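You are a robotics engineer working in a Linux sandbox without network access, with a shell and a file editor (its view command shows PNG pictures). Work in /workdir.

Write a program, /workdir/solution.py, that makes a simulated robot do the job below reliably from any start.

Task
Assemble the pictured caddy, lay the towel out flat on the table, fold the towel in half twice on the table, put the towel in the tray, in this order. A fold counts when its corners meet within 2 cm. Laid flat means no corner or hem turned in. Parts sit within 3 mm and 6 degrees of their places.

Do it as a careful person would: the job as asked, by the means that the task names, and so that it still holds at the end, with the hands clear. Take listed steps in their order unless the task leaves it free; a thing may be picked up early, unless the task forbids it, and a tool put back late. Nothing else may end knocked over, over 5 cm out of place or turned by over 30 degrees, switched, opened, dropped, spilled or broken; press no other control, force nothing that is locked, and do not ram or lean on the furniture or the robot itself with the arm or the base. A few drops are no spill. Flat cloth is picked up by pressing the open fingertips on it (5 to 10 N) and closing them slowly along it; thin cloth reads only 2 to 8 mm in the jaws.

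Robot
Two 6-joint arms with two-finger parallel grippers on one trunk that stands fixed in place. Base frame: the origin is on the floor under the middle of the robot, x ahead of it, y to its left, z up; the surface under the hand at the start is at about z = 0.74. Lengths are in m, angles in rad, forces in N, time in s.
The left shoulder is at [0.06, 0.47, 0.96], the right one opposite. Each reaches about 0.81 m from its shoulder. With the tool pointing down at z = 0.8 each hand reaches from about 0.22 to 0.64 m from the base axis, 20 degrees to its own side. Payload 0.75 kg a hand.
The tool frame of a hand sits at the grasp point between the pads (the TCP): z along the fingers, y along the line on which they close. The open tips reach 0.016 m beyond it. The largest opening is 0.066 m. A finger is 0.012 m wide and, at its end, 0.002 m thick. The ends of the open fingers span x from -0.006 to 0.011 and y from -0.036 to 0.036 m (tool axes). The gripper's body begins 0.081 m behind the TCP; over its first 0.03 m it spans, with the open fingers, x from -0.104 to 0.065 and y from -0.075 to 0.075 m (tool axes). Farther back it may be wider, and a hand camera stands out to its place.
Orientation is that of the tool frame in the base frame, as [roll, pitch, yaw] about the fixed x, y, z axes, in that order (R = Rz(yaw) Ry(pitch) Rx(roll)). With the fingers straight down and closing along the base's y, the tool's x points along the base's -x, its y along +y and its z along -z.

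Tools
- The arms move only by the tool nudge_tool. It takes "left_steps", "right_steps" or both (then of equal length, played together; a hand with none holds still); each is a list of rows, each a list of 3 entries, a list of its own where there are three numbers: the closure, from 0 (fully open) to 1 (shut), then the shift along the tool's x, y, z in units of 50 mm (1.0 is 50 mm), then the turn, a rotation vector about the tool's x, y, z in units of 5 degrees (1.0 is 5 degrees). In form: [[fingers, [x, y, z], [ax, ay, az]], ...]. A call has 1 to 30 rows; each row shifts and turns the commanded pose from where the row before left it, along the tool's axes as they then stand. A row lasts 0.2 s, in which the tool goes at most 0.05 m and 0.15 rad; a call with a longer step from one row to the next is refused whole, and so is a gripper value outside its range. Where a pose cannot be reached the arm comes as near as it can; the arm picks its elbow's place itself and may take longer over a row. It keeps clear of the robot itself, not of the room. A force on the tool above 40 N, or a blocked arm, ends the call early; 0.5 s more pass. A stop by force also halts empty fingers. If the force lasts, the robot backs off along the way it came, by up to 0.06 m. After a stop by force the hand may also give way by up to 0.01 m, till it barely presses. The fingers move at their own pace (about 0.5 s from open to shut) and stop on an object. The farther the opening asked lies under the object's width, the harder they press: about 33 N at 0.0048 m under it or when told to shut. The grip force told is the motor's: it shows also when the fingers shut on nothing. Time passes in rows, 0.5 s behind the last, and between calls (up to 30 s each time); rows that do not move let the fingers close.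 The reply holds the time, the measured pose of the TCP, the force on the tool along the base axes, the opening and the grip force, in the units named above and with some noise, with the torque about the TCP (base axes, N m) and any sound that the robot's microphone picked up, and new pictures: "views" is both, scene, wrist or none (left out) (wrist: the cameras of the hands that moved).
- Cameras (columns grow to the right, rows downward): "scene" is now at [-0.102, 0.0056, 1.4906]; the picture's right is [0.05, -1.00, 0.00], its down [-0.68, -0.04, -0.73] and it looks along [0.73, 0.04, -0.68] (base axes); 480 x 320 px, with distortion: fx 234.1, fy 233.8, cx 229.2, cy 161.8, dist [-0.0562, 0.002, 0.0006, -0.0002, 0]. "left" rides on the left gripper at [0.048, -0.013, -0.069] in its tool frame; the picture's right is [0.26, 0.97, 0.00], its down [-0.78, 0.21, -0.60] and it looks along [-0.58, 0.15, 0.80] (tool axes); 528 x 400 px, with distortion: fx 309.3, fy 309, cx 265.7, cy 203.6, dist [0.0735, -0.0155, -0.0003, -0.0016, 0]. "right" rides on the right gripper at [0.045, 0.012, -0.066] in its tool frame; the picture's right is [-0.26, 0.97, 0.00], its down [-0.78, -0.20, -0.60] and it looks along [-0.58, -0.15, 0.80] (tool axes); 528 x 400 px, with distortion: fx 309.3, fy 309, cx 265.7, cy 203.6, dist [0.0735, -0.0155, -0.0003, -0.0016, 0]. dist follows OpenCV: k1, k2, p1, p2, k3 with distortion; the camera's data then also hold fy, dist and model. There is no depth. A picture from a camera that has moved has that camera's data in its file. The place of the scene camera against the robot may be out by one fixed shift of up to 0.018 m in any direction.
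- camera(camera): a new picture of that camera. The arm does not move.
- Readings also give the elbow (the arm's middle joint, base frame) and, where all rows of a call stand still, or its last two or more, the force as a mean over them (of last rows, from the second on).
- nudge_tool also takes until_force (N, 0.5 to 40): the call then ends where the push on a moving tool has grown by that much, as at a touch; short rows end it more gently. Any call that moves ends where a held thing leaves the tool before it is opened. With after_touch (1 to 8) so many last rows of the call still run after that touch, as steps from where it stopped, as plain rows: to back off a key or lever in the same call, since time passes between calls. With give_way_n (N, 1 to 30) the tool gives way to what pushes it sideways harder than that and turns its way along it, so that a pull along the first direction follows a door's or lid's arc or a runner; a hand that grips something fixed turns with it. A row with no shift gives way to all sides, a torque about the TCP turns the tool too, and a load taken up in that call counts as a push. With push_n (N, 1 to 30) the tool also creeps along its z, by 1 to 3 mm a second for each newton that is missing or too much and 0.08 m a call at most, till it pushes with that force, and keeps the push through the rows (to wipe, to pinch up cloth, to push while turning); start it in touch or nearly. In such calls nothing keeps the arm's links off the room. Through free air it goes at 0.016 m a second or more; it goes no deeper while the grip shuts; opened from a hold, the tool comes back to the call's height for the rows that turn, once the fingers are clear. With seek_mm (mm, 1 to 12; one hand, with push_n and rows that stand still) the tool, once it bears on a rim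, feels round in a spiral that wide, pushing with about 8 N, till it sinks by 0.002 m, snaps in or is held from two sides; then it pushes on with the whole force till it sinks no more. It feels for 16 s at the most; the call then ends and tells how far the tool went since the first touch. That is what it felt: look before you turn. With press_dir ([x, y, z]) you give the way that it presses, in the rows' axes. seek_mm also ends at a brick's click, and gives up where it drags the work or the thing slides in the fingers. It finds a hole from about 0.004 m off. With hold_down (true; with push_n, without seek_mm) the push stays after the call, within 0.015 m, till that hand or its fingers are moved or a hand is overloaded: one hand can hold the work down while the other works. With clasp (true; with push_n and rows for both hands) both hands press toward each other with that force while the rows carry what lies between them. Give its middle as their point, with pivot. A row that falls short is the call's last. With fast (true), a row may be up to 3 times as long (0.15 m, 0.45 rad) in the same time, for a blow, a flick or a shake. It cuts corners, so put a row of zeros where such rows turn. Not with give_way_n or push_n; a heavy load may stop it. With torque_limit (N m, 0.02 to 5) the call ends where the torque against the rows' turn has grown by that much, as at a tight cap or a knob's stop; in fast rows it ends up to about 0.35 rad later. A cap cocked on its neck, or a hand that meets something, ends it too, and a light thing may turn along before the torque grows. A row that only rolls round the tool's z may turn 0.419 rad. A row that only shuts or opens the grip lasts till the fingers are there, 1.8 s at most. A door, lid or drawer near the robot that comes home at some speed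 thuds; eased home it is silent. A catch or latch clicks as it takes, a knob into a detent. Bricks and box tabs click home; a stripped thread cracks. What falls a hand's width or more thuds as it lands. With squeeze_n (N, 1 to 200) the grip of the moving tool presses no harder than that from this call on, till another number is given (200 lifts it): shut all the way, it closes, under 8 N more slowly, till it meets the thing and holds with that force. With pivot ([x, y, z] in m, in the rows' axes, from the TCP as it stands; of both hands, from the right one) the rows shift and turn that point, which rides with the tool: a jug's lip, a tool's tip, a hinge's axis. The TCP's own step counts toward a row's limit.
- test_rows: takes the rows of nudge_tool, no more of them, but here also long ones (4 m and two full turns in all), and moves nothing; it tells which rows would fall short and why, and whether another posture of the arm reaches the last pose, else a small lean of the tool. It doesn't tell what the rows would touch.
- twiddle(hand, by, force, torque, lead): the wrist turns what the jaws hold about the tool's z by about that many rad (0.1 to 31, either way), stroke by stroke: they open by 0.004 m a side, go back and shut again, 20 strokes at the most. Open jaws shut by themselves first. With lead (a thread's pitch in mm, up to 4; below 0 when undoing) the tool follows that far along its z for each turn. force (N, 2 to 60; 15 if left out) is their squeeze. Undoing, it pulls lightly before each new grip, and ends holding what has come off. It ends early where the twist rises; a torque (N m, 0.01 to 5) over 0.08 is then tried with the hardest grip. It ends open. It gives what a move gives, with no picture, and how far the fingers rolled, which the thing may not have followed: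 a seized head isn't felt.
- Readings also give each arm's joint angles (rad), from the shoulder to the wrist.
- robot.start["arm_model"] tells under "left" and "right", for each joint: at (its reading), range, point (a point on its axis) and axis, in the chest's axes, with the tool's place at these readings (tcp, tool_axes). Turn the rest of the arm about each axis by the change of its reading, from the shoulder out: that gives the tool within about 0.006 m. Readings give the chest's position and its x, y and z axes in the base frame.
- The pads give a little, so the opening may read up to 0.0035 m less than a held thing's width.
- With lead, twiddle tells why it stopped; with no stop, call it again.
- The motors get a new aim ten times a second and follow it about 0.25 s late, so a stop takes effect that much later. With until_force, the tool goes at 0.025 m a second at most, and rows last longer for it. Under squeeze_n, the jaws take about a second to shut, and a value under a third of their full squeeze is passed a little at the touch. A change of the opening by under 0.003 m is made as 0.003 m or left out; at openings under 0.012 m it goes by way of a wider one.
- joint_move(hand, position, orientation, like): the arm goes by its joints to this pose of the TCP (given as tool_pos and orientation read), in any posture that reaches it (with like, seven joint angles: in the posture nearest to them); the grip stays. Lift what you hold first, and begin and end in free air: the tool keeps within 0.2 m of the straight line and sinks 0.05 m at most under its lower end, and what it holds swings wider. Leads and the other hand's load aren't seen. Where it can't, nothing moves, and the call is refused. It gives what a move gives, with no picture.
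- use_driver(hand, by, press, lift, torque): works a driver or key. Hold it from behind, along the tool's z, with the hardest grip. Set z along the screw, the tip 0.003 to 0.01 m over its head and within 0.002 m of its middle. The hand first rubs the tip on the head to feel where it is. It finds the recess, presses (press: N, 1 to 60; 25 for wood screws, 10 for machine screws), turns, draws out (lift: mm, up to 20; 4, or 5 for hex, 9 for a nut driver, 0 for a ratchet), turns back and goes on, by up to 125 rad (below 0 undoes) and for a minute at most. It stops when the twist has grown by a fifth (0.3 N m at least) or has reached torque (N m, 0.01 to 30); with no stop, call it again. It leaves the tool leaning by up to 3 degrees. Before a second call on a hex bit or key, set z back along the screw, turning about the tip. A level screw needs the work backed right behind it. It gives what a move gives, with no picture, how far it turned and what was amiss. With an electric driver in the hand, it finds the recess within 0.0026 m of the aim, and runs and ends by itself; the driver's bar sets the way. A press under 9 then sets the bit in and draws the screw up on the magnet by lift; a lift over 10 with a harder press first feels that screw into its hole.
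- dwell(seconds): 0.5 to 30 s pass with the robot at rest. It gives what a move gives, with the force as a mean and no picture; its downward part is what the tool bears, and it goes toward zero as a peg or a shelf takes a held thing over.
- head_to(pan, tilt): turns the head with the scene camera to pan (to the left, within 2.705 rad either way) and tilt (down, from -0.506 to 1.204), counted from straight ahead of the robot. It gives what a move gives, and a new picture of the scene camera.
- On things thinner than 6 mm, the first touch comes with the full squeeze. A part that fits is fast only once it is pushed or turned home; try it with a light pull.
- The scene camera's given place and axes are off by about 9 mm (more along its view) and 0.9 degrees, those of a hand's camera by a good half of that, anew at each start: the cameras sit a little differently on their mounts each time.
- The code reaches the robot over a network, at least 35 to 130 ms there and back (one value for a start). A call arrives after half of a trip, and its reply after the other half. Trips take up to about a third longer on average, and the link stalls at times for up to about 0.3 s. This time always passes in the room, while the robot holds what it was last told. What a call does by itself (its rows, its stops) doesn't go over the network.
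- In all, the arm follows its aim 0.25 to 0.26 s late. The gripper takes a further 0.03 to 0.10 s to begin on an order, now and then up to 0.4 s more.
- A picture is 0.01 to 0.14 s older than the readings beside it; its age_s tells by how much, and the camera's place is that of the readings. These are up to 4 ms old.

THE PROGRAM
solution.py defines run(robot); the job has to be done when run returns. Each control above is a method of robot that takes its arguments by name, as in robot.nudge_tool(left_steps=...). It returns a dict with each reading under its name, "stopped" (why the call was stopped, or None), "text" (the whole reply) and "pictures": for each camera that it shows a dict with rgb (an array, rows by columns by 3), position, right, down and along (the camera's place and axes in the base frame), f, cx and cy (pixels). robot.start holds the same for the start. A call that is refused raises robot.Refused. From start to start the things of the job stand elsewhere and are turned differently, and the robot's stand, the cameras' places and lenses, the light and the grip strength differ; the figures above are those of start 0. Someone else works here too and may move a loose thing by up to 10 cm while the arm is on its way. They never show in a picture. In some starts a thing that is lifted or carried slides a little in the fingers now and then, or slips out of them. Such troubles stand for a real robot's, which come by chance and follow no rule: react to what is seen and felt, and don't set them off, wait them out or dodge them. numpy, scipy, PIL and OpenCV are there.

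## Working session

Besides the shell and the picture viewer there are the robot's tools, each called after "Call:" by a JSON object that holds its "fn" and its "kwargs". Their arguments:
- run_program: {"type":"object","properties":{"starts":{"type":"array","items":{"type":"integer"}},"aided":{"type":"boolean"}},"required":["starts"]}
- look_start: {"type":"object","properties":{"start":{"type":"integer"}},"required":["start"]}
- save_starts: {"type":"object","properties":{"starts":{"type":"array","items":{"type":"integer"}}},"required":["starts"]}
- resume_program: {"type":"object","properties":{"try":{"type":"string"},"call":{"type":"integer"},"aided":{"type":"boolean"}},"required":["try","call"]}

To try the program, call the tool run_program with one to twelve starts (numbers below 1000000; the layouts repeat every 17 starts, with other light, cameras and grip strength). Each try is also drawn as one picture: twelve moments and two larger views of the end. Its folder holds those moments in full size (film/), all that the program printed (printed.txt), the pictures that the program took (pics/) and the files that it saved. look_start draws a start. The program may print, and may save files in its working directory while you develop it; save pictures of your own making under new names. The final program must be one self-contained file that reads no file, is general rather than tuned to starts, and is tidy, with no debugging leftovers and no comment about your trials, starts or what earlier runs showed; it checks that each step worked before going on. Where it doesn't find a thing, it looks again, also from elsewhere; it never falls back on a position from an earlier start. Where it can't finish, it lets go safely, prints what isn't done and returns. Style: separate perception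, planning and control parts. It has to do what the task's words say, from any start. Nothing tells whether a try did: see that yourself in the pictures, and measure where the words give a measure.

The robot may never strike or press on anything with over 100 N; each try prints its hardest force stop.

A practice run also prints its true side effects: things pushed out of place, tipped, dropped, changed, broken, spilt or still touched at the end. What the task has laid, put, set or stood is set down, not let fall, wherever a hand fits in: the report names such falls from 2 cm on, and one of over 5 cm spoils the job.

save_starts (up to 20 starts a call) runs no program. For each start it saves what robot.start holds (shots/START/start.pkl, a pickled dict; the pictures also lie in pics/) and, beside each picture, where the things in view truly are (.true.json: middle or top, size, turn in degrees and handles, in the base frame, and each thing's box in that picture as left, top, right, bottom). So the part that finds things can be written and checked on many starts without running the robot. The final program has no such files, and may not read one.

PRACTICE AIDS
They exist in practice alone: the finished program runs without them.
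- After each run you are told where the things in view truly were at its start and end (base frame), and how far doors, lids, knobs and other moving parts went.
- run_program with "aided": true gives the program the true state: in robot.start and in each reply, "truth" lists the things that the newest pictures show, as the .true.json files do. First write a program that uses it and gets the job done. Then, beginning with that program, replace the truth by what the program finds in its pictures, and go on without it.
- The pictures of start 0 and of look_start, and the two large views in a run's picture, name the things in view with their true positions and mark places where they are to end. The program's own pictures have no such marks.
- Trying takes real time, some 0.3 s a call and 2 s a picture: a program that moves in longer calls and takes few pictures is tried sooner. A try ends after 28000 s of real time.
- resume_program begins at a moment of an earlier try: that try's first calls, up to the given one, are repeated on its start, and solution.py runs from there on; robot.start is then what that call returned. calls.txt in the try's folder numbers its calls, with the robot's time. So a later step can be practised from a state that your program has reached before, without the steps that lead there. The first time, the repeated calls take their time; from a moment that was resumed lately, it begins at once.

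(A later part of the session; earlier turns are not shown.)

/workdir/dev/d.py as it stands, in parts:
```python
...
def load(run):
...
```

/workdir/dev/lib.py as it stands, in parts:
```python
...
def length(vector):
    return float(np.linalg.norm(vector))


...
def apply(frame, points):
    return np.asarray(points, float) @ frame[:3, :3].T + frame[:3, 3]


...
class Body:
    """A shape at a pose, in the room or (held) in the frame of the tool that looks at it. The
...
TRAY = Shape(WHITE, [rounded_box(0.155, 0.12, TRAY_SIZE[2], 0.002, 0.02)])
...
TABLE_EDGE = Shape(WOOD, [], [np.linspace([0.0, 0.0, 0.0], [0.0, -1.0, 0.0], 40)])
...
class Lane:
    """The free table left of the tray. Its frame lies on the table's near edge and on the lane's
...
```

```bash
cd /workdir; cat src/00_head.py src/30_planning.py src/50_task.py
```

```text
"""Assemble the sink caddy, lay the towel flat, fold it twice and put it in the tray.

The program has five parts: geometry, perception, planning, control and the task itself.
All poses are 4 x 4 matrices in the base frame; lengths are in m, angles in rad.
"""
import collections
import contextlib
import itertools

import cv2
import numpy as np
from scipy.ndimage import gaussian_filter1d, minimum_filter1d
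from scipy.spatial.transform import Rotation

TABLE = 0.74        # height of the table top
FINGER_TIP = 0.016  # from the TCP to the ends of the fingers
OPENING = 0.066     # largest opening of a gripper
UP = np.array([0.0, 0.0, 1.0])


class Failure(Exception):
    """A step of the job did not work."""


class Stopped(Failure):
    """A move ended early."""
# ======================================================================================
# Planning: postures from which to look and to grasp
# ======================================================================================

def resting_posture(side):
    """Folded back over the arm's own stand, out of the scene camera's view of the work."""
    return np.array([0.45 if side == "left" else -0.6, -0.75, 1.85, 0.0, 1.75, 0.0])


def gaze(eye_in_tool, eye, target, roll):
    """A tool pose whose camera stands at `eye` and shows the target in the part of its picture
    that the fingers leave free. With roll 0 the fingers close across the base's x axis."""
    sight = unit(eye_in_tool[:3, :3] @ [0.0, -0.33, 1.0])
    start = pointing_down(roll)
    wanted = unit(np.asarray(target) - eye)
    axis = np.cross(start @ sight, wanted)
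    rotation = turn(unit(axis) * np.arctan2(length(axis), start @ sight @ wanted)) @ start
    return pose(rotation, eye - rotation @ eye_in_tool[:3, 3])


def clear_of_stand(joints):
    """Whether the fingers and the gripper keep their distance from the plate and the post under the shoulder."""
    x, y, z = apply(forward(joints), [[0, 0, -0.01], [-0.02, 0, -0.125]]).T
    plate = np.hypot(np.maximum(x - 0.067, 0), np.maximum(z + 0.177, 0))
    post = np.hypot(np.maximum(np.hypot(x, y) - 0.04, 0), np.maximum(z + 0.08, 0))
    return (np.minimum(plate, post) > [0.122, 0.157]).all()


def overhead_postures(model, eye_in_tool, target, height):
    """Two postures, rolled as far apart as is easy, that look straight down at a target."""
    postures = [model.solve(gaze(eye_in_tool, point(target, height), target, roll)) for roll in np.arange(-3, 3, 0.2)]
    postures = sorted((joints for joints in postures if comfortable(joints) and abs(joints[5]) < 1.7), key=lambda joints: joints[5])
    if not postures:
        raise Failure("no posture from which to look down")
    return [postures[0], postures[-1]]


def comfortable(joints):
    """Whether a posture exists and keeps the wrist away from its singular and end positions."""
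    return (joints is not None and joints[4] > 0.3 and abs(joints[3]) < 1.5 and abs(joints[5]) < 2.7
            and (joints[2] < 1.7 or clear_of_stand(joints)))


def survey_postures(model, eye_in_tool, targets, low, high, count):
    """Postures, as different as can be, that look at the targets from within a box."""
    random = np.random.default_rng(0)
    found = []
    for attempt in range(1500):
        which = attempt % len(targets)
        eye = random.uniform(low, high)
        sight = targets[which] - eye
        tool = gaze(eye_in_tool, eye, targets[which], random.uniform(-2.4, 2.4))
        joints = model.solve(tool)
        steep = -sight[2] > 0.6 * length(sight)
        if comfortable(joints) and abs(joints[5]) < 1.7 and steep and tool[2, 2] < -0.5:
            found.append((which, joints))
    chosen = []
    for turn_number in range(count):
        options = [q for which, q in found if which == turn_number % len(targets)] or [q for _, q in found]
        if not options:
            raise Failure("no posture from which to look")
        weights = np.array([1.5, 1.5, 1.5, 1.0, 1.0, 0.6])
        chosen.append(max(options, key=lambda q: min((length((q - c) * weights) for c in chosen), default=0)))
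    return chosen


def shortest_tour(start, postures):
    """The postures in an order that always goes on to the nearest."""
    postures, tour = list(postures), [start]
    while postures:
        tour.append(postures.pop(int(np.argmin([length(q - tour[-1]) for q in postures]))))
    return tour[1:]


FINGER_ENDS = np.array([[-0.003, 0, FINGER_TIP], [0.009, 0, FINGER_TIP]])
HOUSING = np.array([[x, y, z] for x in (-0.104, 0.065) for y in (-0.075, 0.075) for z in (-0.081, -0.111)])


def fingertips(tool):
    """The place between the fingertips, at the height of their lowest end."""
    ends = apply(tool, FINGER_ENDS)
    return point(ends.mean(0), ends[:, 2].min())


def clears(model, tool):
    """Whether the gripper's body stays above what stands on the table."""
    corners = apply(tool, HOUSING)
    return (corners[:, 2] > model.floor(corners)).all()


def stretch(joints):
    return length(links(joints)[1][1])


def upright_yaw(tool):
    """The yaw that the tool has once its fingers are swung straight down."""
    axis = np.cross(tool[:3, 2], -UP)
    return bearing(-turn(unit(axis) * np.arctan2(length(axis), -tool[2, 2])) @ tool[:3, 0])


def pinch_pose(model, options, z=TABLE, tilt=0.0, sweep=0.0, like=None, least_lean=-0.75):
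    """The easiest pose with the fingertips on the level z, for one of the options (cost, place,
    heading from the outer to the inner finger). `tilt` lowers the outer finger, `sweep` is
    the way that the hand goes as it shuts; the yaw stays within a quarter turn of `like`."""
    found = []
    for cost, place, axis in options:
        for yaw, lean in itertools.product((axis + np.pi / 2, axis - np.pi / 2), np.arange(least_lean, 0.96, 0.05)):
            if like is not None and abs(wrap(yaw - like)) > np.pi / 2:
                continue
            tipping = turn(-tilt * heading(axis + np.pi / 2))
            tool = standing(point(place, z), tipping @ pointing_down(yaw, lean, yaw))
            joints, shut = model.solve(tool), standing(point(place, z) + sweep * heading(axis), tipping @ tool[:3, :3])
            if comfortable(joints) and clears(model, tool) and all(
                    comfortable(model.solve(each)) for each in (shifted(tool, 0.04 * UP), shut, shifted(shut, -sweep * heading(axis)))):
                found.append((cost + abs(lean) + 0.15 * abs(joints[5]) + 12 * max(0, stretch(joints) - 0.57), tool))
    if not found:
        raise Failure("a place on the towel is out of reach")
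    return min(found, key=lambda entry: entry[0])[1]


def standing(place, rotation):
    """The tool pose that has the fingertips at a place."""
    return pose(rotation, place - fingertips(pose(rotation)))


def backed_off(model, tool, distance):
    """A posture from which the hand's camera sees the place of the fingertips of a pose."""
    for back in (distance, 0.75 * distance, 0.5 * distance):
        joints = model.solve(tool @ pose(position=(back / 3, 0, -back)))
        if comfortable(joints):
            return joints
    return model.solve(shifted(tool, 0.04 * UP))


def swerves(axis, widest):
    """Headings round a wanted one, each with a cost that grows with its distance from it."""
    return [(2 * abs(swerve), axis + swerve) for swerve in widest * np.linspace(-1, 1, 9)]


def reaching(model, place, rotation, near=None, relaxed=0.585):
    """A posture with the fingertips at a place, for which the tool leans outward from the given
    rotation no more than it takes to keep the wrist within `relaxed` of the shoulder. Near the
    table the hand also turns its slim side down."""
    outward, posture = bearing(place - model.shoulder[:3, 3]), None
    spare = np.clip(wrap(outward - upright_yaw(pose(rotation))), -0.6, 0.6)
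    for lean in np.arange(0, 1.9, 0.02):
        tools = (standing(place, turn(lean * heading(outward - np.pi / 2)) @ rot_z(share * spare) @ rotation)
                 for share in np.linspace(0, 1, 7))
        tool = next((tool for tool in tools if clears(model, tool)), None)
        joints = None if tool is None else model.solve(tool, near)
        if joints is not None and joints[4] > 0.2:
            posture = joints
            if stretch(joints) < relaxed:
                break
    return posture
# ======================================================================================
# The task: getting to know the robot and the table
# ======================================================================================

class Workplace:
    """What is known about the table, and the means to learn it."""

    def __init__(self, rig):
        self.rig = rig
        self.tray = self.near_edge = self.left_edge = self.leaflet = None
        rig.left.model.floor = rig.right.model.floor = self.floor

    def rest(self, *arms, **changes):
        away = [arm for arm in arms if np.abs(arm.joints - resting_posture(arm.side)).max() > 0.1]
        if away:
            self.rig.play(*[arm.plan().swing(resting_posture(arm.side), 0.3, **changes) for arm in away])

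    def bare(self, places, margin=0.004):
        """Whether these places lie on the table, and by a margin beside the tray."""
        points = np.concatenate([places[..., :2], np.full((*places.shape[:-1], 1), TABLE)], -1)
        near, left, tray = (apply(inverse(body.pose()), points) for body in (self.near_edge, self.left_edge, self.tray))
        beside = (np.abs(tray[..., :2]) > TRAY_SIZE[:2] / 2 + margin).any(-1)
        return (near[..., 0] < -0.004) & (left[..., 0] < -0.004) & beside

    def floor(self, places):
        """The heights that are safely above the table and the tray."""
        over_tray = (np.abs(apply(inverse(self.tray.pose()), places)[..., :2]) < TRAY_SIZE[:2] / 2 + 0.05).all(-1)
        return TABLE + (TRAY_SIZE[2] + 0.004 if over_tray.any() else 0.012)

    def survey(self, arm, targets, low, high, count):
        postures = survey_postures(arm.model, arm.camera.pose(), targets, low, high, count)
        views = [self.rig.play(arm.plan().swing(q), look=True)[0] for q in shortest_tour(arm.joints, postures)]
        self.rest(arm)
        return views

    def calibrate(self):
        """Learns the errors of both arms and all cameras from pictures of the fingers, the tray
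        and the table's edges."""
        rig, fingers = self.rig, []
        rig.aim_head()
        for arm in (rig.left, rig.right):
            view = arm.look()
            fingers += [Finger(view, 1), Finger(view, -1)]
            fit([view], fingers[-2:], [40, 30, 20, 12, 6, 4, 3], calibrate=[arm.model.mount])
        self.rest(rig.left, rig.right)
        overview = rig.look()
        tray = spot_tray([overview])
        near, left = spot_table_edges([overview])
        middle, corner = tray.place, np.array([near.place[0] + 0.05, left.place[1] - 0.05, TABLE])
        views = self.survey(rig.left, [middle + [0, 0.03, 0], corner, middle + [-0.08, 0.08, 0]],
                            (0.22, middle[1] + 0.05, 0.99), (0.6, 0.45, 1.2), 9)
        views += self.survey(rig.right, [middle, middle + [-0.08, -0.25, 0], middle + [-0.05, -0.12, 0]],
                             (0.25, middle[1] - 0.45, 0.99), (0.6, middle[1] + 0.05, 1.2), 9)
        models = rig.left.model, rig.right.model
        unknowns = [unknown for model in models for unknown in model.unknowns]
        fit(views, [tray], [48, 40, 28], calibrate=[u for model in models for u in (model.offsets, model.stand)])
        fit(views, [tray] + fingers, [18, 10, 6], calibrate=unknowns)
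        near, left = spot_table_edges(views)
        fit(views, [tray, near, left] + fingers, [14, 9, 6, 4, 3, 2, 2], calibrate=unknowns)
        landmarks = [body.fixed() for body in (tray, near, left)]
        scan([overview], landmarks, rig.camera.mount, 20)
        fit([overview], landmarks, [3, 2, 2], calibrate=[rig.camera.mount])
        self.tray, self.near_edge, self.left_edge = tray, near, left
        self.leaflet = spot_leaflet(overview)
        return views
```

```bash
cd /workdir; cat src/40_control.py src/24_cloth.py
```

```text
# ======================================================================================
# Control: moving the soft arms exactly, gripping, taking pictures
# ======================================================================================

ROW_TIME = 0.2
FRICTION = np.array([3.3, 17.0, 9.0, 3.5, 4.3, 4.5]) * 1e-3    # how far each joint trails its command
COMPLIANCE = np.array([2.1, 2.4, 1.1, 3.5, 3.5, 3.5]) * 1e-3   # rad that a joint gives per N m


def sag(joints, force):
    """How far the joints give under the arm's weight and a force on the tool."""
    axes, pivots = joint_axes(joints)
    (_, _, tool), (elbow, wrist, tcp) = links(joints)
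    loads = [(elbow / 2, -11.0 * UP, 2), ((elbow + wrist) / 2, -12.4 * UP, 3),
             (wrist + 0.08 * tool[:, 2], -11.0 * UP, 6), (tcp, force, 6)]
    torques = np.zeros(6)
    for place, load, carried_by in loads:
        torques[:carried_by] += (np.cross(place - pivots, load) * axes).sum(1)[:carried_by]
    return COMPLIANCE * torques


class Motion:
    """A planned run of one arm: for each row the joint angles, opening and force of pressing."""

    def __init__(self, arm):
        self.arm = arm
        self.steps = [(arm.joints, arm.opening, arm.press)]

    @property
    def tool(self):
        return self.arm.model.tool(self.steps[-1][0])

    def add(self, path, opening=None, press=None):
        _, old_opening, old_press = self.steps[-1]
        opening = old_opening if opening is None else opening
        press = old_press if press is None else press
        for share, joints in zip(np.linspace(0, 1, len(path) + 1)[1:], path):
            self.steps.append((joints, old_opening + share * (opening - old_opening),
                               old_press + share * (press - old_press)))
        return self

    def rows_to(self, target, speed):
        distance, angle = separation(self.tool, target)
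        return max(1, int(np.ceil(max(distance / speed, angle / 0.6) / ROW_TIME)))

    def line(self, target, speed=0.15, rows=None, **changes):
        """Goes on to a pose along a straight line."""
        start, path = self.tool, [self.steps[-1][0]]
        rows = rows or self.rows_to(target, speed)
        for share in np.linspace(0, 1, rows + 1)[1:]:
            joints = self.arm.model.solve(blend(start, target, share), path[-1])
            if joints is None:
                raise Failure(f"the {self.arm.side} arm cannot reach {target[:3, 3].round(2)}")
            path.append(joints)
        return self.add(path[1:], **changes)

    def shift(self, shift, speed=0.15, **options):
        return self.line(shifted(self.tool, shift), speed, **options)

    def swing(self, joints, speed=0.2, **changes):
        """Goes on to a posture by turning all joints evenly."""
        start = self.steps[-1][0]
        tools = [forward(q) for q in np.linspace(start, joints, 9)]
        distance, angle = np.sum([separation(a, b) for a, b in zip(tools, tools[1:])], 0)
        rows = int(np.ceil(max(distance / speed, angle / 0.6, np.abs(joints - start).max() / 0.9, 0.01) / ROW_TIME))
        return self.add(np.linspace(start, joints, rows + 1)[1:], **changes)

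    def reach(self, place, rotation, near=None, **options):
        joints = reaching(self.arm.model, place, rotation, near, **options)
        if joints is None:
            raise Failure(f"the {self.arm.side} arm cannot reach {place.round(2)}")
        return joints

    def turn_to(self, place, rotation):
        """The angle through which the tool turns on its way to a place."""
        return separation(self.tool, self.arm.model.tool(self.reach(place, rotation)))[1]

    def carry(self, place, rows, rotation):
        """Takes the fingertips straight to a place and the tool as near to a rotation as it gets there."""
        start, end, path = self.tool, self.arm.model.tool(self.reach(place, rotation)), [self.steps[-1][0]]
        for share in np.linspace(0, 1, rows + 1)[1:]:
            between = fingertips(start) + share * (place - fingertips(start))
            path.append(self.reach(between, blend(start, end, share)[:3, :3], path[-1], relaxed=FULL_STRETCH))
        return self.add(path[1:])

    def goto(self, tool, speed=0.25, **changes):
        """Swings to the posture for a pose."""
        joints = self.arm.model.solve(tool)
        if joints is None:
            raise Failure(f"the {self.arm.side} arm cannot reach {tool[:3, 3].round(2)}")
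        return self.swing(joints, speed, **changes)

    def wait(self, rows, **changes):
        return self.add([self.steps[-1][0]] * rows, **changes)

    def commands(self):
        """Poses to command, which lead the planned ones by the joints' friction and sag."""
        commands = []
        for (before, _, _), (joints, opening, press) in zip(self.steps, self.steps[1:]):
            loaded = sag(joints, press * UP)
            effort = joints - before + np.clip(sag(joints, 0 * UP) - loaded, -5e-4, 5e-4)
            lead = FRICTION * np.clip(effort / 5e-4, -1, 1)
            commands.append((self.arm.model.shoulder @ forward(joints + lead - loaded), opening))
        return commands


class Arm:
    """One arm with its gripper and camera."""

    def __init__(self, rig, side):
        self.rig, self.side = rig, side
        self.model = ArmModel(side)
        self.camera = Camera(rig.reading["pictures"][side], self.model, self.joints, self.width)
        self.opening, self.press = OPENING, 0.0
        self.command = None

    def read(self, name):
        return np.array(self.rig.reading[f"{self.side}_{name}"], float)

    @property
    def joints(self):
        stated = pose(Rotation.from_euler("xyz", self.read("orientation")).as_matrix(), self.read("tool_pos"))
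        angles = self.read("joint angles")[[0, 1, 3, 4, 5, 6]]
        if self.side == "left":
            angles *= [-1, 1, 1, -1, 1, -1]
        exact = backward(inverse(self.model.shoulder) @ stated, angles, 0.605)
        return angles if exact is None or np.abs(exact - angles).max() > 0.05 else exact

    @property
    def tool(self):
        return self.model.tool(self.joints)

    @property
    def width(self):
        return float(self.read("grip_width"))

    @property
    def tips(self):
        return fingertips(self.tool)

    @property
    def holds(self):
        return self.opening == 0 and self.width > 0.001

    def plan(self):
        return Motion(self)

    def take_over(self):
        """Makes the commanded pose known by commanding the pose at which the arm stands."""
        joints = self.joints
        self.command = self.model.shoulder @ forward(joints - sag(joints, 0 * UP))
        angles = Rotation.from_matrix(self.command[:3, :3]).as_euler("xyz")
        self.rig.call("joint_move", hand=self.side, position=self.command[:3, 3].tolist(),
                      orientation=angles.tolist(), like=self.read("joint angles").tolist())

    def row(self, command, opening):
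        step = inverse(self.command) @ command
        rotation = turn_vector(step[:3, :3])
        self.command = self.command @ pose(turn(rotation), step[:3, 3])
        return [float(np.clip(1 - opening / OPENING, 0, 1)), (step[:3, 3] / 0.05).tolist(),
                (rotation / np.radians(5)).tolist()]

    def settle(self, target, tolerance=0.0007):
        """Corrects what is left of the way to a pose."""
        for _ in range(3):
            distance, angle = separation(self.tool, target)
            if distance < tolerance and angle < 15 * tolerance:
                return
            self.rig.play(self.plan().line(target, 0.05))

    def land(self, target):
        """Comes straight down to a pose again and again, each time allowing for the last miss, till it is met."""
        aim = target
        for _ in range(4):
            error = (self.tool - target)[:3, 3] * [1, 1, 0]
            if length(error) < 0.0006:
                return
            aim = shifted(aim, -error)
            self.rig.play(self.plan().shift(0.005 * UP, rows=2).line(shifted(aim, 0.005 * UP), rows=2).line(aim, rows=3))

    def view(self, picture):
        return View(self.camera, picture, self.joints, self.width)

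    def look(self):
        return self.view(self.rig.call("camera", camera=self.side)["pictures"][self.side])


class Rig:
    """The robot: both arms and the scene camera."""

    def __init__(self, robot):
        self.robot = robot
        self.reading = dict(robot.start)
        self.camera = Camera(self.reading["pictures"]["scene"])
        self.left, self.right = Arm(self, "left"), Arm(self, "right")

    def call(self, tool, **arguments):
        try:
            reply = getattr(self.robot, tool)(**arguments)
        except self.robot.Refused as refusal:
            raise Failure(f"{tool} was refused: {refusal}") from refusal
        self.reading.update(reply)
        return reply

    def look(self):
        return View(self.camera, self.call("camera", camera="scene")["pictures"]["scene"])

    def aim_head(self):
        self.camera = Camera(self.call("head_to", pan=0.0, tilt=0.85)["pictures"]["scene"])

    def grip(self, arms, opening, rows, **options):
        """Opens or shuts the fingers evenly over some rows, while the arms keep still."""
        steps = {}
        for arm in arms:
            openings = np.linspace(max(arm.opening, arm.width), opening, rows + 1)[1:].clip(0, OPENING)
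            steps[f"{arm.side}_steps"] = [[1 - float(each) / OPENING, [0, 0, 0], [0, 0, 0]] for each in openings]
            arm.opening = opening
        if self.call("nudge_tool", **steps, **options)["stopped"]:
            self.call("nudge_tool", **{side: own[-1:] for side, own in steps.items()}, **options)
            for arm in arms:
                arm.command, arm.press = None, 0.0

    def play(self, *motions, look=False, **options):
        """Runs the motions of one or both arms together; with `look`, returns their views."""
        count = max(len(motion.steps) for motion in motions)
        tracks = []
        for motion in motions:
            if motion.arm.command is None:
                motion.arm.take_over()
            commands = motion.wait(count + 1 - len(motion.steps)).commands()
            tracks.append(commands[:-1] + commands[-2:-1] * 2 + commands[-1:])
        rows = {motion.arm: [] for motion in motions}
        for aims in zip(*tracks):
            starts = [arm.command for arm in rows]
            gaps = np.array([separation(start, aim) for start, (aim, _) in zip(starts, aims)])
            parts = max(1, int(np.ceil((gaps / [0.049, 0.147]).max() / (3 if options.get("fast") else 1))))
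            for part in range(1, parts + 1):
                for arm, start, (aim, opening) in zip(rows, starts, aims):
                    rows[arm].append(arm.row(blend(start, aim, part / parts), opening))
        for motion in motions:
            _, motion.arm.opening, motion.arm.press = motion.steps[-1]
        total = len(rows[motions[0].arm])
        for first in range(0, total, 30):
            steps = {f"{arm.side}_steps": own[first:first + 30] for arm, own in rows.items()}
            if look and first + 30 >= total:
                options["views"] = "wrist"
            reply = self.call("nudge_tool", **steps, **options)
            if reply["stopped"] or "out of reach" in reply["text"]:
                for arm in rows:
                    arm.command, arm.press = None, 0.0
                raise Stopped(f"a move ended early: {reply['stopped'] or 'it fell short'}")
        return [arm.view(reply["pictures"][arm.side]) for arm in rows] if look else None
# ======================================================================================
# Perception: the towel
# ======================================================================================

CLOTH = TABLE + 0.002  # height of flat cloth
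TOWEL_LENGTH, TOWEL_WIDTH = 0.468, 0.33


def clothness(view):
    """0 on the wood, 1 on the towel, whose red and white checks are both bluer than the wood."""
    return np.clip(view.tones[..., 1] / WHITE[1], 0, 1)


def redness(view):
    """Above 0 on the towel's red checks."""
    return np.minimum(view.tones[..., 0] + 0.035, -0.12 - view.tones[..., 1])


def fit_line(points):
    """A point on the best line through the points, its direction and their scatter round it."""
    middle = points.mean(0)
    _, spread, axes = np.linalg.svd(points - middle, full_matrices=False)
    return middle, axes[0] * np.sign(axes[0] @ (points[-1] - points[0])), spread[1] / np.sqrt(len(points))


def crossing(first, second):
    """Where two lines, each a point and a direction, meet."""
    steps = np.linalg.lstsq(np.column_stack([first[1], -second[1]]), second[0] - first[0], rcond=None)[0]
    return first[0] + steps[0] * first[1]


class Tip:
    """A point of the towel's outline, with the heading from it into the cloth."""

    def __init__(self, contour, index, reach):
        sides = [contour[(index + way * np.arange(reach // 6, reach)) % len(contour)] for way in (1, -1)]
        lines = [fit_line(side) for side in sides]
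        self.place = contour[index]
        self.bluntness = length(crossing(*lines) - self.place)
        if self.bluntness < 0.006:
            self.place = crossing(*lines)
        self.inward = bearing(lines[0][1] + lines[1][1])
        self.angle = float(np.arccos(np.clip(lines[0][1] @ lines[1][1], -1, 1)))
        self.roughness = max(line[2] for line in lines)

    def inside(self, depth):
        return self.place + depth * heading(self.inward)[:2]


class Outline:
    """The towel's outline on a chart of the table, as far as the views show it."""

    STEP = 0.001  # distance between the points of the contour

    def __init__(self, views, chart, bare, z=CLOTH):
        """`bare` tells for places whether there is nothing but the table top under the towel."""
        share, count = chart.merge(views, [clothness(view) for view in views], z, least=True)
        self.red = chart.merge(views, [redness(view) for view in views], z)[0]
        self.chart, self.known = chart, (count > 0) & bare(chart.xy)
        red = grown(shrunk(self.red > 0, 1), round(0.054 / chart.cell))
        beyond_sheen = grown(shrunk(share > 0.78, round(0.002 / chart.cell)), round(0.006 / chart.cell))
        cloth = np.where(self.known, red, shrunk(red, round(0.05 / chart.cell))) & beyond_sheen & (share > 0.5)
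        found, labels = cv2.connectedComponents(np.uint8(cloth))
        red_areas = np.bincount(labels[self.red > 0], minlength=found + 1)[1:] * chart.cell**2
        if red_areas.max() < 0.0001:
            raise Failure("the towel is not in view")
        self.mask = labels == 1 + red_areas.argmax()
        border = max(cv2.findContours(np.uint8(self.mask), cv2.RETR_EXTERNAL, cv2.CHAIN_APPROX_NONE)[0], key=len)
        border = gaussian_filter1d(np.float32(chart.places(border[:, 0])), 1.0, axis=0, mode="wrap")
        self.area = cv2.contourArea(border)
        closed = np.vstack([border, border[:1]])
        run = np.r_[0, np.cumsum(np.linalg.norm(np.diff(closed, axis=0), axis=1))]
        self.contour = np.stack([np.interp(np.arange(0, run[-1], self.STEP), run, c) for c in closed.T], -1)
        self.sure = lookup(shrunk(np.pad(self.known, 1), 2)[1:-1, 1:-1], chart.cells(self.contour))

    def tip_at(self, index, reach=0.035):
        return Tip(self.contour, index, round(reach / self.STEP))

    def tips(self, reach=0.035, widest=2.2):
        """The points at which the outline turns outward through less than the angle `widest`."""
        count, steps = len(self.contour), round(reach / self.STEP)
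        ahead, behind = (unit(np.roll(self.contour, way * steps * 2 // 3, 0) - self.contour) for way in (-1, 1))
        angles = np.arccos(np.clip((ahead * behind).sum(1), -1, 1))
        convex = lookup(self.mask, self.chart.cells(self.contour + unit(ahead + behind) * reach / 4))
        angles[~convex] = np.pi
        sharpest = angles == minimum_filter1d(angles, steps, mode="wrap")
        sure = minimum_filter1d(self.sure, steps, mode="wrap")
        return [self.tip_at(i, reach) for i in range(count) if sharpest[i] and sure[i] and angles[i] < widest]

    def tip_toward(self, outward, near=None, within=0.06):
        """The point of the outline that lies farthest along a heading, of those near a place."""
        usable = np.ones(len(self.contour), bool)
        if near is not None:
            usable = self.sure & (np.linalg.norm(self.contour - near[:2], axis=1) < within)
        if not usable.any():
            raise Failure("the towel is not where it was seen")
        return self.tip_at(np.where(usable, self.contour @ heading(outward)[:2], -np.inf).argmax(), 0.04)

    def border(self, inner, inward):
        """Where the line through a place with the heading `inward` comes onto the cloth."""
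        places = inner[:2] + np.arange(0.02, -0.07, -self.STEP / 2)[:, None] * heading(inward)[:2]
        covered = np.flatnonzero(lookup(self.mask, self.chart.cells(places)))
        return places[covered[-1]] if len(covered) else inner[:2]

    def edge(self, middle, outward, half_length, within=0.035):
        """The straight edge that faces `outward` and passes near `middle`, fitted over
        `half_length` to either side."""
        ahead, across = heading(outward)[:2], heading(outward + np.pi / 2)[:2]
        offsets = self.contour - middle[:2]
        close, points = np.abs(offsets @ ahead) < within, []
        for station in np.arange(-half_length, half_length, 0.003):
            column = np.flatnonzero(close & (np.abs(offsets @ across - station) < 0.0015))
            if len(column) and self.sure[index := column[(offsets[column] @ ahead).argmax()]]:
                points.append(self.contour[index])
        if len(points) < 8:
            raise Failure("an edge of the towel is hidden")
        return fit_edge(np.array(points))

    def corner(self, near, outward, sideways):
        """Where the two edges that face these headings would meet if the corner lay quite flat."""
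        first, second = heading(outward)[:2], heading(sideways)[:2]
        tip = self.tip_toward(bearing(first + second), near).place
        with contextlib.suppress(Failure):
            corner = crossing(self.edge(tip - 0.05 * second, outward, 0.03), self.edge(tip - 0.045 * first, sideways, 0.025))
            if length(corner - tip) < 0.025:
                return corner
        return tip

    def far_corners(self, guesses, yaw):
        """The left and right end of the edge that faces a heading; one of them may be hidden."""
        ahead, width = heading(yaw)[:2], length(guesses[0] - guesses[1])
        edge = self.edge(guesses.mean(0), yaw, width / 2 - 0.02, 0.05)
        leftward, found = edge[1] * np.sign(edge[1] @ (guesses[0] - guesses[1])), []
        for side, guess in zip((1, -1), guesses):
            with contextlib.suppress(Failure):
                below = crossing(edge, (guess, ahead)) - 0.04 * ahead
                beside, _, _ = self.edge(below, yaw + side * np.pi / 2, 0.028, 0.05)
                end = edge[0] + (beside - edge[0]) @ leftward * leftward
                found.append(end - side * leftward * width / 2)
        if not found:
            raise Failure("the towel's far corners are hidden")
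        return np.mean(found, 0) + np.outer([1, -1], leftward) * width / 2

    def stripes(self, region, angle):
        """How clearly the checks in a region run along and across a heading."""
        inner = np.float32(shrunk(self.mask, 3))
        red = self.red - cv2.GaussianBlur(self.red * inner, (0, 0), 10) / (cv2.GaussianBlur(inner, (0, 0), 10) + 1e-3)
        region, energy = np.float32(region) * inner, 0.0
        for way in (angle, angle + np.pi / 2):
            kernel, step = np.zeros((35, 35), np.float32), np.round(17 * heading(way)[1::-1]).astype(int)
            cv2.line(kernel, 17 - step, 17 + step, 1)
            along, share = (cv2.filter2D(image, -1, kernel / kernel.sum()) for image in (red * region, region))
            energy += (along[share > 0.9]**2).sum() / ((share > 0.9).sum() + 1)
        return energy


def fit_edge(points):
    """The line through most of the points."""
    line = fit_line(points)
    for _ in range(3):
        distances = np.abs((points - line[0]) @ [line[1][1], -line[1][0]])
        line = fit_line(points[distances <= max(np.percentile(distances, 70), 0.002)])
    return line


class Sheet:
    """The towel seen as a quadrangle. Its corners are in the order near left, near right, far
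    right, far left; `flaw` is the farthest that the outline lies from the quadrangle's sides."""

    def __init__(self, outline):
        contour = outline.contour
        box = cv2.boxPoints(cv2.minAreaRect(np.float32(contour))).astype(float)
        box = np.array(sorted(box, key=lambda corner: (bearing(corner - box.mean(0)) - np.pi / 2) % (2 * np.pi)))
        sides = unit(np.roll(box, -1, 0) - box)
        self.tips = [outline.tip_toward(bearing(outward)) for outward in np.roll(sides, 1, 0) - sides]
        self.corners = np.array([outline.corner(tip.place, bearing(before), bearing(-after))
                                 for tip, before, after in zip(self.tips, np.roll(sides, 1, 0), sides)])
        self.sides = np.linalg.norm(np.roll(self.corners, -1, 0) - self.corners, axis=1)
        self.yaw = bearing(self.corners[[0, 3]].mean(0) - self.corners[[1, 2]].mean(0)) - np.pi / 2
        polygon = np.float32(self.corners * 1000)
        self.flaw = max(abs(cv2.pointPolygonTest(polygon, tuple(p * 1000), True)) for p in contour[::4]) / 1000
        self.outline = outline


def uppermost_peak(outline, left, right):
    """Whether of two peaks of a towel that lies doubled along its diagonal the left one belongs
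    to the upper layer: where the layers overlap, the checks then run along its hem."""
    way = np.sign(np.cos(left.inward))
    hems = left.inward - way * left.angle / 2, right.inward + way * right.angle / 2
    notch = crossing((left.place, heading(hems[0])[:2]), (right.place, heading(hems[1])[:2]))
    offsets = outline.chart.xy - notch
    overlap = ((offsets @ heading(hems[0] + way * np.pi / 2)[:2] > 0) & (offsets @ heading(hems[1] - way * np.pi / 2)[:2] > 0)
               & (np.linalg.norm(offsets, axis=2) < 0.16))
    return outline.stripes(overlap, hems[0]) > outline.stripes(overlap, hems[1])
```

```bash
cd /workdir; cat dev/wrap.py dev/tw.py dev/ex.py dev/build.py dev/exp/w4.py; cat dev/n.sh; dev/n.sh 045 '.' 220 | tail -40
```

```text
import pickle, time, traceback, os
np.set_printoptions(precision=4,suppress=True,linewidth=200)
def note(*a):
    with open('notes.txt','a') as f: print(*a,file=f)
LIMIT=[1e9]
class Log:
    def __init__(s,robot):
        s.r=robot; s.Refused=robot.Refused; s.start=robot.start; s.n=0; s.truth={}; s.f=open('log.pkl','wb'); s.put('start',{},robot.start)
    def put(s,n,k,r):
        pickle.dump((n,k,r),s.f); s.f.flush()
        for t in r.get('truth',[]): s.truth[t['name']]=t
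    def __getattr__(s,n):
        def f(**k):
            t=time.time(); r=getattr(s.r,n)(**k); r['wall']=time.time()-t; s.n+=1; s.put(n,k,r)
            if r.get('t',0)>LIMIT[0]: raise RuntimeError('time limit')
            if r.get('stopped'): note('  stop #',s.n,r['stopped'][:70])
            return r
        return f
def guarded(fn):
    def run(robot):
        cv2.setNumThreads(1); t=time.time()
        try: fn(Log(robot))
        except Exception as e: note(traceback.format_exc()); print('EXC',repr(e)[:100])
        note('wall',round(time.time()-t),'cpu',round(time.process_time()))
    return run
def unknowns_of(rig): return rig.left.model.unknowns+rig.right.model.unknowns+[rig.camera.mount]
def save_state(w,key):
    rig=w.rig; pickle.dump(([u.value for u in unknowns_of(rig)],[b.pose() for b in (w.tray,w.near_edge,w.left_edge)],w.toMine,rig.camera.seat,rig.camera.wood),open(key,'wb'))
def load_state(w,key):
    rig=w.rig; vals,poses,w.toMine,rig.camera.seat,rig.camera.wood=pickle.load(open(key,'rb'))
    for u,v in zip(unknowns_of(rig),vals): u.value[:]=v
    w.tray,w.near_edge,w.left_edge=[Body(s,p) for s,p in zip((TRAY,TABLE_EDGE,TABLE_EDGE),poses)]
def setup(robot,fresh=False):
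    global W
    num=os.getcwd().split('start')[-1]; key='/workdir/dev/cache/h%s.pkl'%num; k0='/workdir/dev/cache/start_%s.pkl'%num; now=robot.start
    if now['t']>0: robot.start=pickle.load(open(k0,'rb'))
    else: pickle.dump(now,open(k0,'wb'))
    rig=Rig(robot); W=w=Workplace(rig); rig.reading.update(now); w.number=int(num)
    for a in (rig.left,rig.right): a.opening=0. if a.read('gripper_force')>3 or a.width<.001 else min(a.width+.0003,OPENING)
    if os.path.exists(key) and not fresh:
        if now['t']==0: rig.aim_head(); w.rest(rig.left,rig.right)
        load_state(w,key); w.leaflet=Body(LEAFLET,pickle.load(open(key+'l','rb'))) if os.path.exists(key+'l') else spot_leaflet(rig.look())
    else:
        w.calibrate(); note('cal',[round(b.support,2) for b in (w.tray,w.near_edge,w.left_edge)])
        R=rot_z(w.near_edge.yaw-np.pi); w.toMine=np.eye(4); t=robot.truth.get('tray') or robot.truth.get('towel tray')
        if t: w.toMine=pose(R,w.tray.place-R@point(t.get('centre') or t['top'],TABLE))
        save_state(w,key); pickle.dump(w.leaflet.pose(),open(key+'l','wb'))
    return rig,w
def corners(w,tag='',look=True):
    if 'towel' not in w.rig.robot.truth: return note(tag,'#',w.rig.robot.n)
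    if look: w.rig.look()
    t=w.rig.robot.truth['towel']; c=apply(w.toMine,t['own_corners'])
    note(tag,'#',w.rig.robot.n,'t',round(w.rig.reading['t']),((c-[0,0,TABLE])*1000).round().astype(int).tolist(),'open',t.get('lies_open'),'top',t['top_z'])
    return c
def after(owner,name,fn):
    old=owner[name] if isinstance(owner,dict) else getattr(owner,name)
    def new(*a,**k):
        r=old(*a,**k); fn(r,*a,**k); return r
    if isinstance(owner,dict): owner[name]=new
    else: setattr(owner,name,new)
mm=lambda x:np.round(np.array(x)*1000).astype(int).tolist()
def truec(): return apply(W.toMine,W.rig.robot.truth['towel']['own_corners']) if 'towel' in W.rig.robot.truth else np.zeros((4,3))
def _pinched(r,rig,poses,op):
    rig.look(); c=truec()
    for a,T in poses.items():
        d=c-a.tips; k=np.linalg.norm(d,axis=1).argmin()
        note('  pinch #',rig.robot.n,a.side[0],'at',mm(fingertips(T)[:2]),'axis',round(np.degrees(bearing(T[:3,1]))),'lean',round(np.degrees(np.arccos(min(1,-T[2,2])))),'w',a.width,'corner',k,mm(d[k]),[mm(x) for j,x in enumerate(d) if j!=k and length(x)<.06],'moved',mm(inverse(T)[:3,:3]@(a.tips-fingertips(T)))[:2])
after(globals(),'pinch',_pinched)
after(Sheet,'__init__',lambda r,s,o:o.area>.035 and note('  sheet',mm(s.sides),'yaw',round(np.degrees(s.yaw)),'flaw',mm(s.flaw),'blunt',mm([t.bluntness for t in s.tips]),'ang',[round(np.degrees(t.angle)) for t in s.tips],'area',round(o.area/TOWEL_LENGTH/TOWEL_WIDTH,2)))
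after(globals(),'uppermost_peak',lambda r,*a:note('  left peak on top #',W.rig.robot.n,r))
after(TowelHands,'survey',lambda r,s:corners(W,'survey',False))
after(Spreading,'trail',lambda r,s:(corners(W,'trail',False),note('  tail',mm(s.lane.local(r[0].place)),'dist',mm(length(r[0].place-s.left.tips[:2])),'angle',round(np.degrees(r[0].angle)))))
after(Spreading,'lay_diagonal',lambda r,s,m:(corners(W,'diagonal',False),note('  peak',mm(r[0].place),round(np.degrees(r[0].angle)))))
after(Spreading,'free_corner',lambda r,s,o:note('  free',mm(r[0].place),round(np.degrees(r[0].angle)),round(r[0].roughness*1000,1)))
def report(f): note('RETRY #',W.rig.robot.n,f,'<-',' '.join(x.name for x in traceback.extract_tb(f.__traceback__) if x.name!='new'))

after(Spreading,'take_long_hem',lambda r,s:note('  span',mm(r)))
def tc(w): w.rig.look(); return apply(w.toMine,w.rig.robot.truth['towel']['own_corners'])
def slide(rig,moves,z,press=0,speed=.04):
    ms=[]; P={}
    for a,(p,q,ax) in moves.items():
        P[a]=T=pinch_pose(a.model,[(cost,p,way) for cost,way in swerves(ax,1.2)],TABLE+z)
        ms.append(a.plan().goto(shifted(T,.04*UP),opening=0.0).line(T,.05).wait(1,press=press).wait(1))
    rig.play(*ms)
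    note('   down',[(mm(a.tips-[0,0,TABLE]),float(a.read('mean force')[2])) for a in moves])
    rig.play(*[a.plan().line(shifted(P[a],point(q-p,0)),speed) for a,(p,q,ax) in moves.items()])
    note('   end',[(mm(a.tips-[0,0,TABLE]),float(a.read('ft_force')[2])) for a in moves])
    rig.play(*[a.plan().wait(1,press=0).shift(.06*UP,opening=.03) for a in moves])
def peek(a,target,off,roll=None):
    for r in ([roll] if roll is not None else [0,.5,-.5,1,-1,1.5,-1.5,2,-2]):
        T=gaze(a.camera.pose(),target+off,target,r)
        if comfortable(a.model.solve(T)): return a.rig.play(a.plan().goto(T,opening=a.opening and OPENING),look=True)[0]
    note('no peek')
# build.py final  -> solution.py from src/ ; build.py NAME -> library + dev/exp/NAME.py (dev wrapper)
import sys,glob
src=[open(f).read().strip('\n') for f in sorted(glob.glob('/workdir/src/*.py'))]
lib='\n\n\n'.join(src)+'\n'
open('/workdir/dev/lib.py','w').write(lib)
if len(sys.argv)>1:
    if sys.argv[1]=='final': open('/workdir/solution.py','w').write(lib)
    else:
        open('/workdir/solution.py','w').write(lib+'\n\n'+open('/workdir/dev/wrap.py').read()+'\n'+open('/workdir/dev/tw.py').read()+'\n'+open('/workdir/dev/ex.py').read()+'\n'+open('/workdir/dev/cw.py').read()+'\n'+open(f'/workdir/dev/exp/{sys.argv[1]}.py').read())
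@guarded
def run(robot):
    rig,w=setup(robot); F=Folding(w)
    sheet=Sheet(F.survey())
    if sheet.sides[0]>.4 and sheet.sides[1]>.25: F.fold(sheet,1); sheet=Sheet(F.survey()); note('HALF')
    if sheet.sides[0]>.4: F.turn_strip(sheet); sheet=Sheet(F.survey()); note('TURNED')
    if sheet.sides[1]>.3: F.fold(sheet,2); sheet=Sheet(F.survey()); note('QUARTER')
    F.put_in_tray(sheet); w.rest(rig.left,rig.right); corners(w,'tray')
#!/bin/bash
# n.sh RUN [grep pattern]: compact notes
for d in /workdir/runs/$1*; do echo "== $(basename $d)"; grep -v -E '^(Traceback|  File|    |$)' $d/notes.txt | grep -E "${2:-.}" | sed -e 's/0\././g; s/, /,/g; s/corners//; s/  */ /g' | cut -c1-${3:-170}; done
== 045_start1
survey # 2 t 471 [[563,49,8],[571,67,11],[556,45,7],[564,49,1]] open .25 top .768
 sheet [177,236,171,240] yaw 0 flaw 7 blunt [4,4,6,6] ang [97,88,95,93] area .27
survey # 15 t 503 [[506,278,9],[491,287,12],[512,270,7],[509,278,1]] open .26 top .768
 sheet [233,179,242,174] yaw -3 flaw 6 blunt [6,1,5,6] ang [92,102,91,102] area .27
survey # 27 t 536 [[345,241,9],[336,233,10],[360,246,5],[352,247,1]] open .26 top .761
 sheet [181,224,176,238] yaw -16 flaw 15 blunt [6,6,5,7] ang [102,101,93,78] area .27
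<run_path>.Failure: a place on the towel is out of reach
wall 149 cpu 1
```

```bash
cd /workdir; cat dev/fake.py; cat dev/r.sh; cat dev/t47.py; cat > dev/t50.py <<'E'
import pickle,numpy as np
from lib import *
for n in range(17):
    vals,poses,*_=pickle.load(open(f'/workdir/dev/cache/h{n}.pkl','rb'))
    T=poses[0]; tray,near,left=[Body(s,p) for s,p in zip((TRAY,TABLE_EDGE,TABLE_EDGE),poses)]; lane=Lane(near,left,tray)
    d=lambda x,y,s:round(length(apply(T,[x,y,0])[:2]-[.06,s*.47]),2)
    print(n,T[:2,3].round(3),round(np.degrees(tray.yaw)),'lane',lane.frame[:2,3].round(3),round(lane.width,2),'| Lfar',d(.1,.03,1),d(-.1,.08,-1),'| Lnear',d(-.12,.03,1),d(.08,.08,-1),'| S',d(-.02,.08,1),'| across',d(.0,.1,1))
E
dev/r.sh t50
```

```text
# kinematic dry run: a robot that reaches every command exactly, to test planning code without the simulator
from d import *
import lib
OLD=Arm.joints,Arm.width,Arm.read
def dry(run,call=None):
    Arm.joints,Arm.width,Arm.read=OLD
    rig,V,T=load(run); w=rig.w; J={a:resting_posture(a.side) for a in (rig.left,rig.right)}
    Arm.joints=property(lambda s:J[s]); Arm.width=property(lambda s:max(.002,s.opening)); Arm.read=lambda s,n:np.array([0,0,20.])
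    def play(*ms,look=False,**o):
        for m in ms:
            Q=np.array([s[0] for s in m.steps]); jump=np.abs(np.diff(Q,axis=0)).max()
            if jump>(.6 if o.get('fast') else .3): print('   jump',m.arm.side,round(jump,2),(i:=np.abs(np.diff(Q,axis=0)).max(1).argmax()),len(Q),Q[i].round(2),Q[i+1].round(2),fingertips(m.arm.model.tool(Q[i])))
            J[m.arm],m.arm.opening,m.arm.press=m.steps[-1]
        rig.time+=max(len(m.steps) for m in ms)*.2+1
        return [None]*len(ms)
    def grip(arms,op,rows,**o):
        for a in arms: a.opening=op
    rig.play=play; rig.grip=grip; rig.time=0; rig.J=J; rig.look=lambda:None
    return rig,w
class Rect:
    "stands for an outline: a rectangle"
    def __init__(s,c): s.c=np.array(c)[:,:2]; s.poly=np.float32(s.c*1000)
    def border(s,inner,inward):
        P=inner[:2]+np.arange(.02,-.07,-.001)[:,None]*heading(inward)[:2]; k=[i for i,p in enumerate(P) if cv2.pointPolygonTest(s.poly,tuple(p*1000),False)>0]
        return P[k[-1]] if k else inner[:2]
    def corner(s,near,*a): return s.c[np.linalg.norm(s.c-near[:2],axis=1).argmin()]
    def edge(s,m,o,*a): return m[:2],heading(o+np.pi/2)[:2]
def sheet(lane,a0,a1,c0,c1):
    class S: pass
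    s=S(); s.corners=np.array([lane.at(*p)[:2] for p in ((a0,c1),(a0,c0),(a1,c0),(a1,c1))]); s.yaw=lane.yaw; s.sides=np.array([c1-c0,a1-a0]*2); s.outline=Rect(s.corners); return s
if __name__=='__main__':
    for n in (sys.argv[1:] or (0,1,2,3,4,5,8,16)):
        rig,w=dry(f'020_start{n}'); S=Spreading(w); F=Folding(w); L,R=rig.left,rig.right; lane=S.lane; print('==',n,'lane',lane.frame[:2,3],round(lane.width,3),'tray',w.tray.place[:2],round(np.degrees(w.tray.yaw)))
        cur=[None]
        def closely(s,poses):
            rig.play(*[a.plan().swing(backed_off(a.model,T,.12),.25,opening=OPENING) for a,T in poses.items()]); return [cur[0]]*len(poses)
        TowelHands.look_closely=closely; lib.Outline=lambda *a:type('O',(),{'far_corners':lambda s,g,y:g})(); Folding.outline=lambda s:cur[0]
        def step(name,f):
            try: f(); print('  ',name,'ok',round(rig.time),[(lane.local(a.tips).round(3).tolist(),round(np.degrees(np.arccos(min(1,-a.tool[2,2]))))) for a in (L,R)])
            except Failure as e: print('  ',name,'FAIL',e)
        def rest():
            w.rest(L,R); L.opening=R.opening=OPENING
        def tip(a,c,inward):
            class T: pass
            t=T(); t.place=lane.at(a,c)[:2]; t.inward=inward; t.inside=lambda d:t.place+d*heading(inward)[:2]; return t
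        class Any:
            def border(s,inner,inward): return inner[:2]-.02*heading(inward)[:2]
            def tip_toward(s,o,near=None,*a): return tip(*lane.local(near),o+np.pi) if near is not None else tip(.08,.05,.25)
            def tips(s,*a): return [tip(.07,.07,0)]
        cur[0]=Any(); Spreading.outline=lambda s:cur[0]
        step('diag',lambda:S.take_diagonal(tip(.28,.42,-1.6),cur[0])); step('D',S.take_long_hem); step('hem',lambda:S.turn_hem_in(.4)); rest()
        S.take_diagonal(tip(.28,.42,-1.6),cur[0]); Any.tips=lambda s,*a:[tip(.07,.27,0)]; step('B',S.take_long_hem); step('hem',lambda:S.turn_hem_in(.4)); rest()
        s=sheet(lane,.06,.3,0,.468); cur[0]=s.outline
        step('side',lambda:S.take_side(s.outline,s.corners[:2])); step('fling',lambda:S.fling_flat(.43)); rest()
        s=sheet(lane,.035,.365,0,.468); cur[0]=s.outline; step('fold1',lambda:F.fold(s,1)); rest()
        s=sheet(lane,.035,.2,0,.468); step('turn',lambda:F.turn_strip(s))
        c=lane.local(R.tips)[1]-.047; print('     border',round(c,3),'lever',round(length(L.tips-R.tips),3))
        rest(); s=sheet(lane,.03,.498,c,c+.165); cur[0]=s.outline; step('fold2',lambda:F.fold(s,2))
        far=lane.local(R.tips)[0]; s=sheet(lane,far-.21,far+.024,c,c+.165); rest(); cur[0]=s.outline; step('tray',lambda:F.put_in_tray(s)); print('     in tray',[apply(inverse(w.tray.pose()),a.tips).round(3) for a in (L,R)]); rest()
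#!/bin/bash
cd /workdir; f=$1; shift; python3 dev/$f.py "$@"
from fake import *
TILTS[4]=.1; OPENINGS[4]=.045
for n in (0,1,2,3,4,5,8,16):
    rig,w=dry(f'026_start{n}'); F=Folding(w); L,R=F.arms; lane=F.lane
    border = next((across for across in np.arange(0.12, 0.01, -0.01) if F.farthest(across + INSET, 0.007) > 0.255), 0.01)
    out=[]
    for c in (border,0.0):
      for far in np.arange(.3,.1,-.01):
        s=sheet(lane,far-.235,far,c,c+.17)
        try:
            inner=s.corners[2]+(-.02*heading(lane.yaw)+.025*heading(lane.yaw+np.pi/2))[:2]
            T=F.edge_pinch(R,s.outline,inner,lane.yaw+np.pi,.9,4,like=np.pi/2,least_lean=.55); out.append((round(c,2),round(far,2),round(np.degrees(bearing(T[:3,1]))),round(np.degrees(np.arccos(-T[2,2]))))); break
        except Failure: pass
    print(n,'lane',lane.frame[:2,3],round(lane.width,3),'tray',w.tray.place[:2],round(np.degrees(w.tray.yaw)),out)
0 [ 0.469 -0.197] -6 lane [0.241 0.012] 0.49 | Lfar 0.82 0.48 | Lnear 0.69 0.6 | S 0.71 | across 0.71
1 [ 0.541 -0.144] 13 lane [0.294 0.035] 0.5 | Lfar 0.8 0.53 | Lnear 0.71 0.69 | S 0.7 | across 0.69
2 [ 0.423 -0.187] 1 lane [ 0.243 -0.004] 0.49 | Lfar 0.78 0.45 | Lnear 0.67 0.57 | S 0.67 | across 0.66
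3 [ 0.471 -0.082] -16 lane [0.247 0.1  ] 0.49 | Lfar 0.75 0.6 | Lnear 0.58 0.68 | S 0.63 | across 0.63
4 [ 0.43  -0.082] 7 lane [0.245 0.084] 0.5 | Lfar 0.69 0.52 | Lnear 0.59 0.65 | S 0.58 | across 0.58
5 [ 0.544 -0.252] -10 lane [ 0.295 -0.05 ] 0.49 | Lfar 0.92 0.51 | Lnear 0.77 0.64 | S 0.8 | across 0.8
6 [ 0.469 -0.213] -2 lane [ 0.243 -0.006] 0.49 | Lfar 0.83 0.46 | Lnear 0.71 0.59 | S 0.72 | across 0.71
7 [ 0.515 -0.205] -3 lane [ 0.294 -0.009] 0.49 | Lfar 0.86 0.5 | Lnear 0.72 0.64 | S 0.74 | across 0.74
8 [ 0.481 -0.138] 10 lane [0.251 0.034] 0.51 | Lfar 0.76 0.5 | Lnear 0.67 0.65 | S 0.66 | across 0.65
9 [ 0.455 -0.137] 12 lane [0.246 0.039] 0.49 | Lfar 0.74 0.48 | Lnear 0.66 0.63 | S 0.64 | across 0.63
10 [ 0.531 -0.177] -1 lane [0.296 0.02 ] 0.54 | Lfar 0.84 0.53 | Lnear 0.71 0.67 | S 0.73 | across 0.72
11 [ 0.468 -0.19 ] 3 lane [ 0.255 -0.003] 0.49 | Lfar 0.81 0.47 | Lnear 0.7 0.61 | S 0.7 | across 0.69
12 [ 0.436 -0.12 ] -1 lane [0.242 0.033] 0.55 | Lfar 0.74 0.51 | Lnear 0.61 0.63 | S 0.62 | across 0.62
13 [ 0.461 -0.218] -4 lane [ 0.243 -0.002] 0.49 | Lfar 0.83 0.46 | Lnear 0.71 0.59 | S 0.72 | across 0.72
14 [ 0.564 -0.153] 0 lane [0.292 0.02 ] 0.52 | Lfar 0.85 0.57 | Lnear 0.71 0.71 | S 0.73 | across 0.73
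15 [ 0.501 -0.298] -8 lane [ 0.242 -0.102] 0.49 | Lfar 0.93 0.44 | Lnear 0.79 0.58 | S 0.81 | across 0.81
16 [ 0.497 -0.27 ] -7 lane [ 0.295 -0.056] 0.49 | Lfar 0.9 0.45 | Lnear 0.77 0.59 | S 0.78 | across 0.78
```

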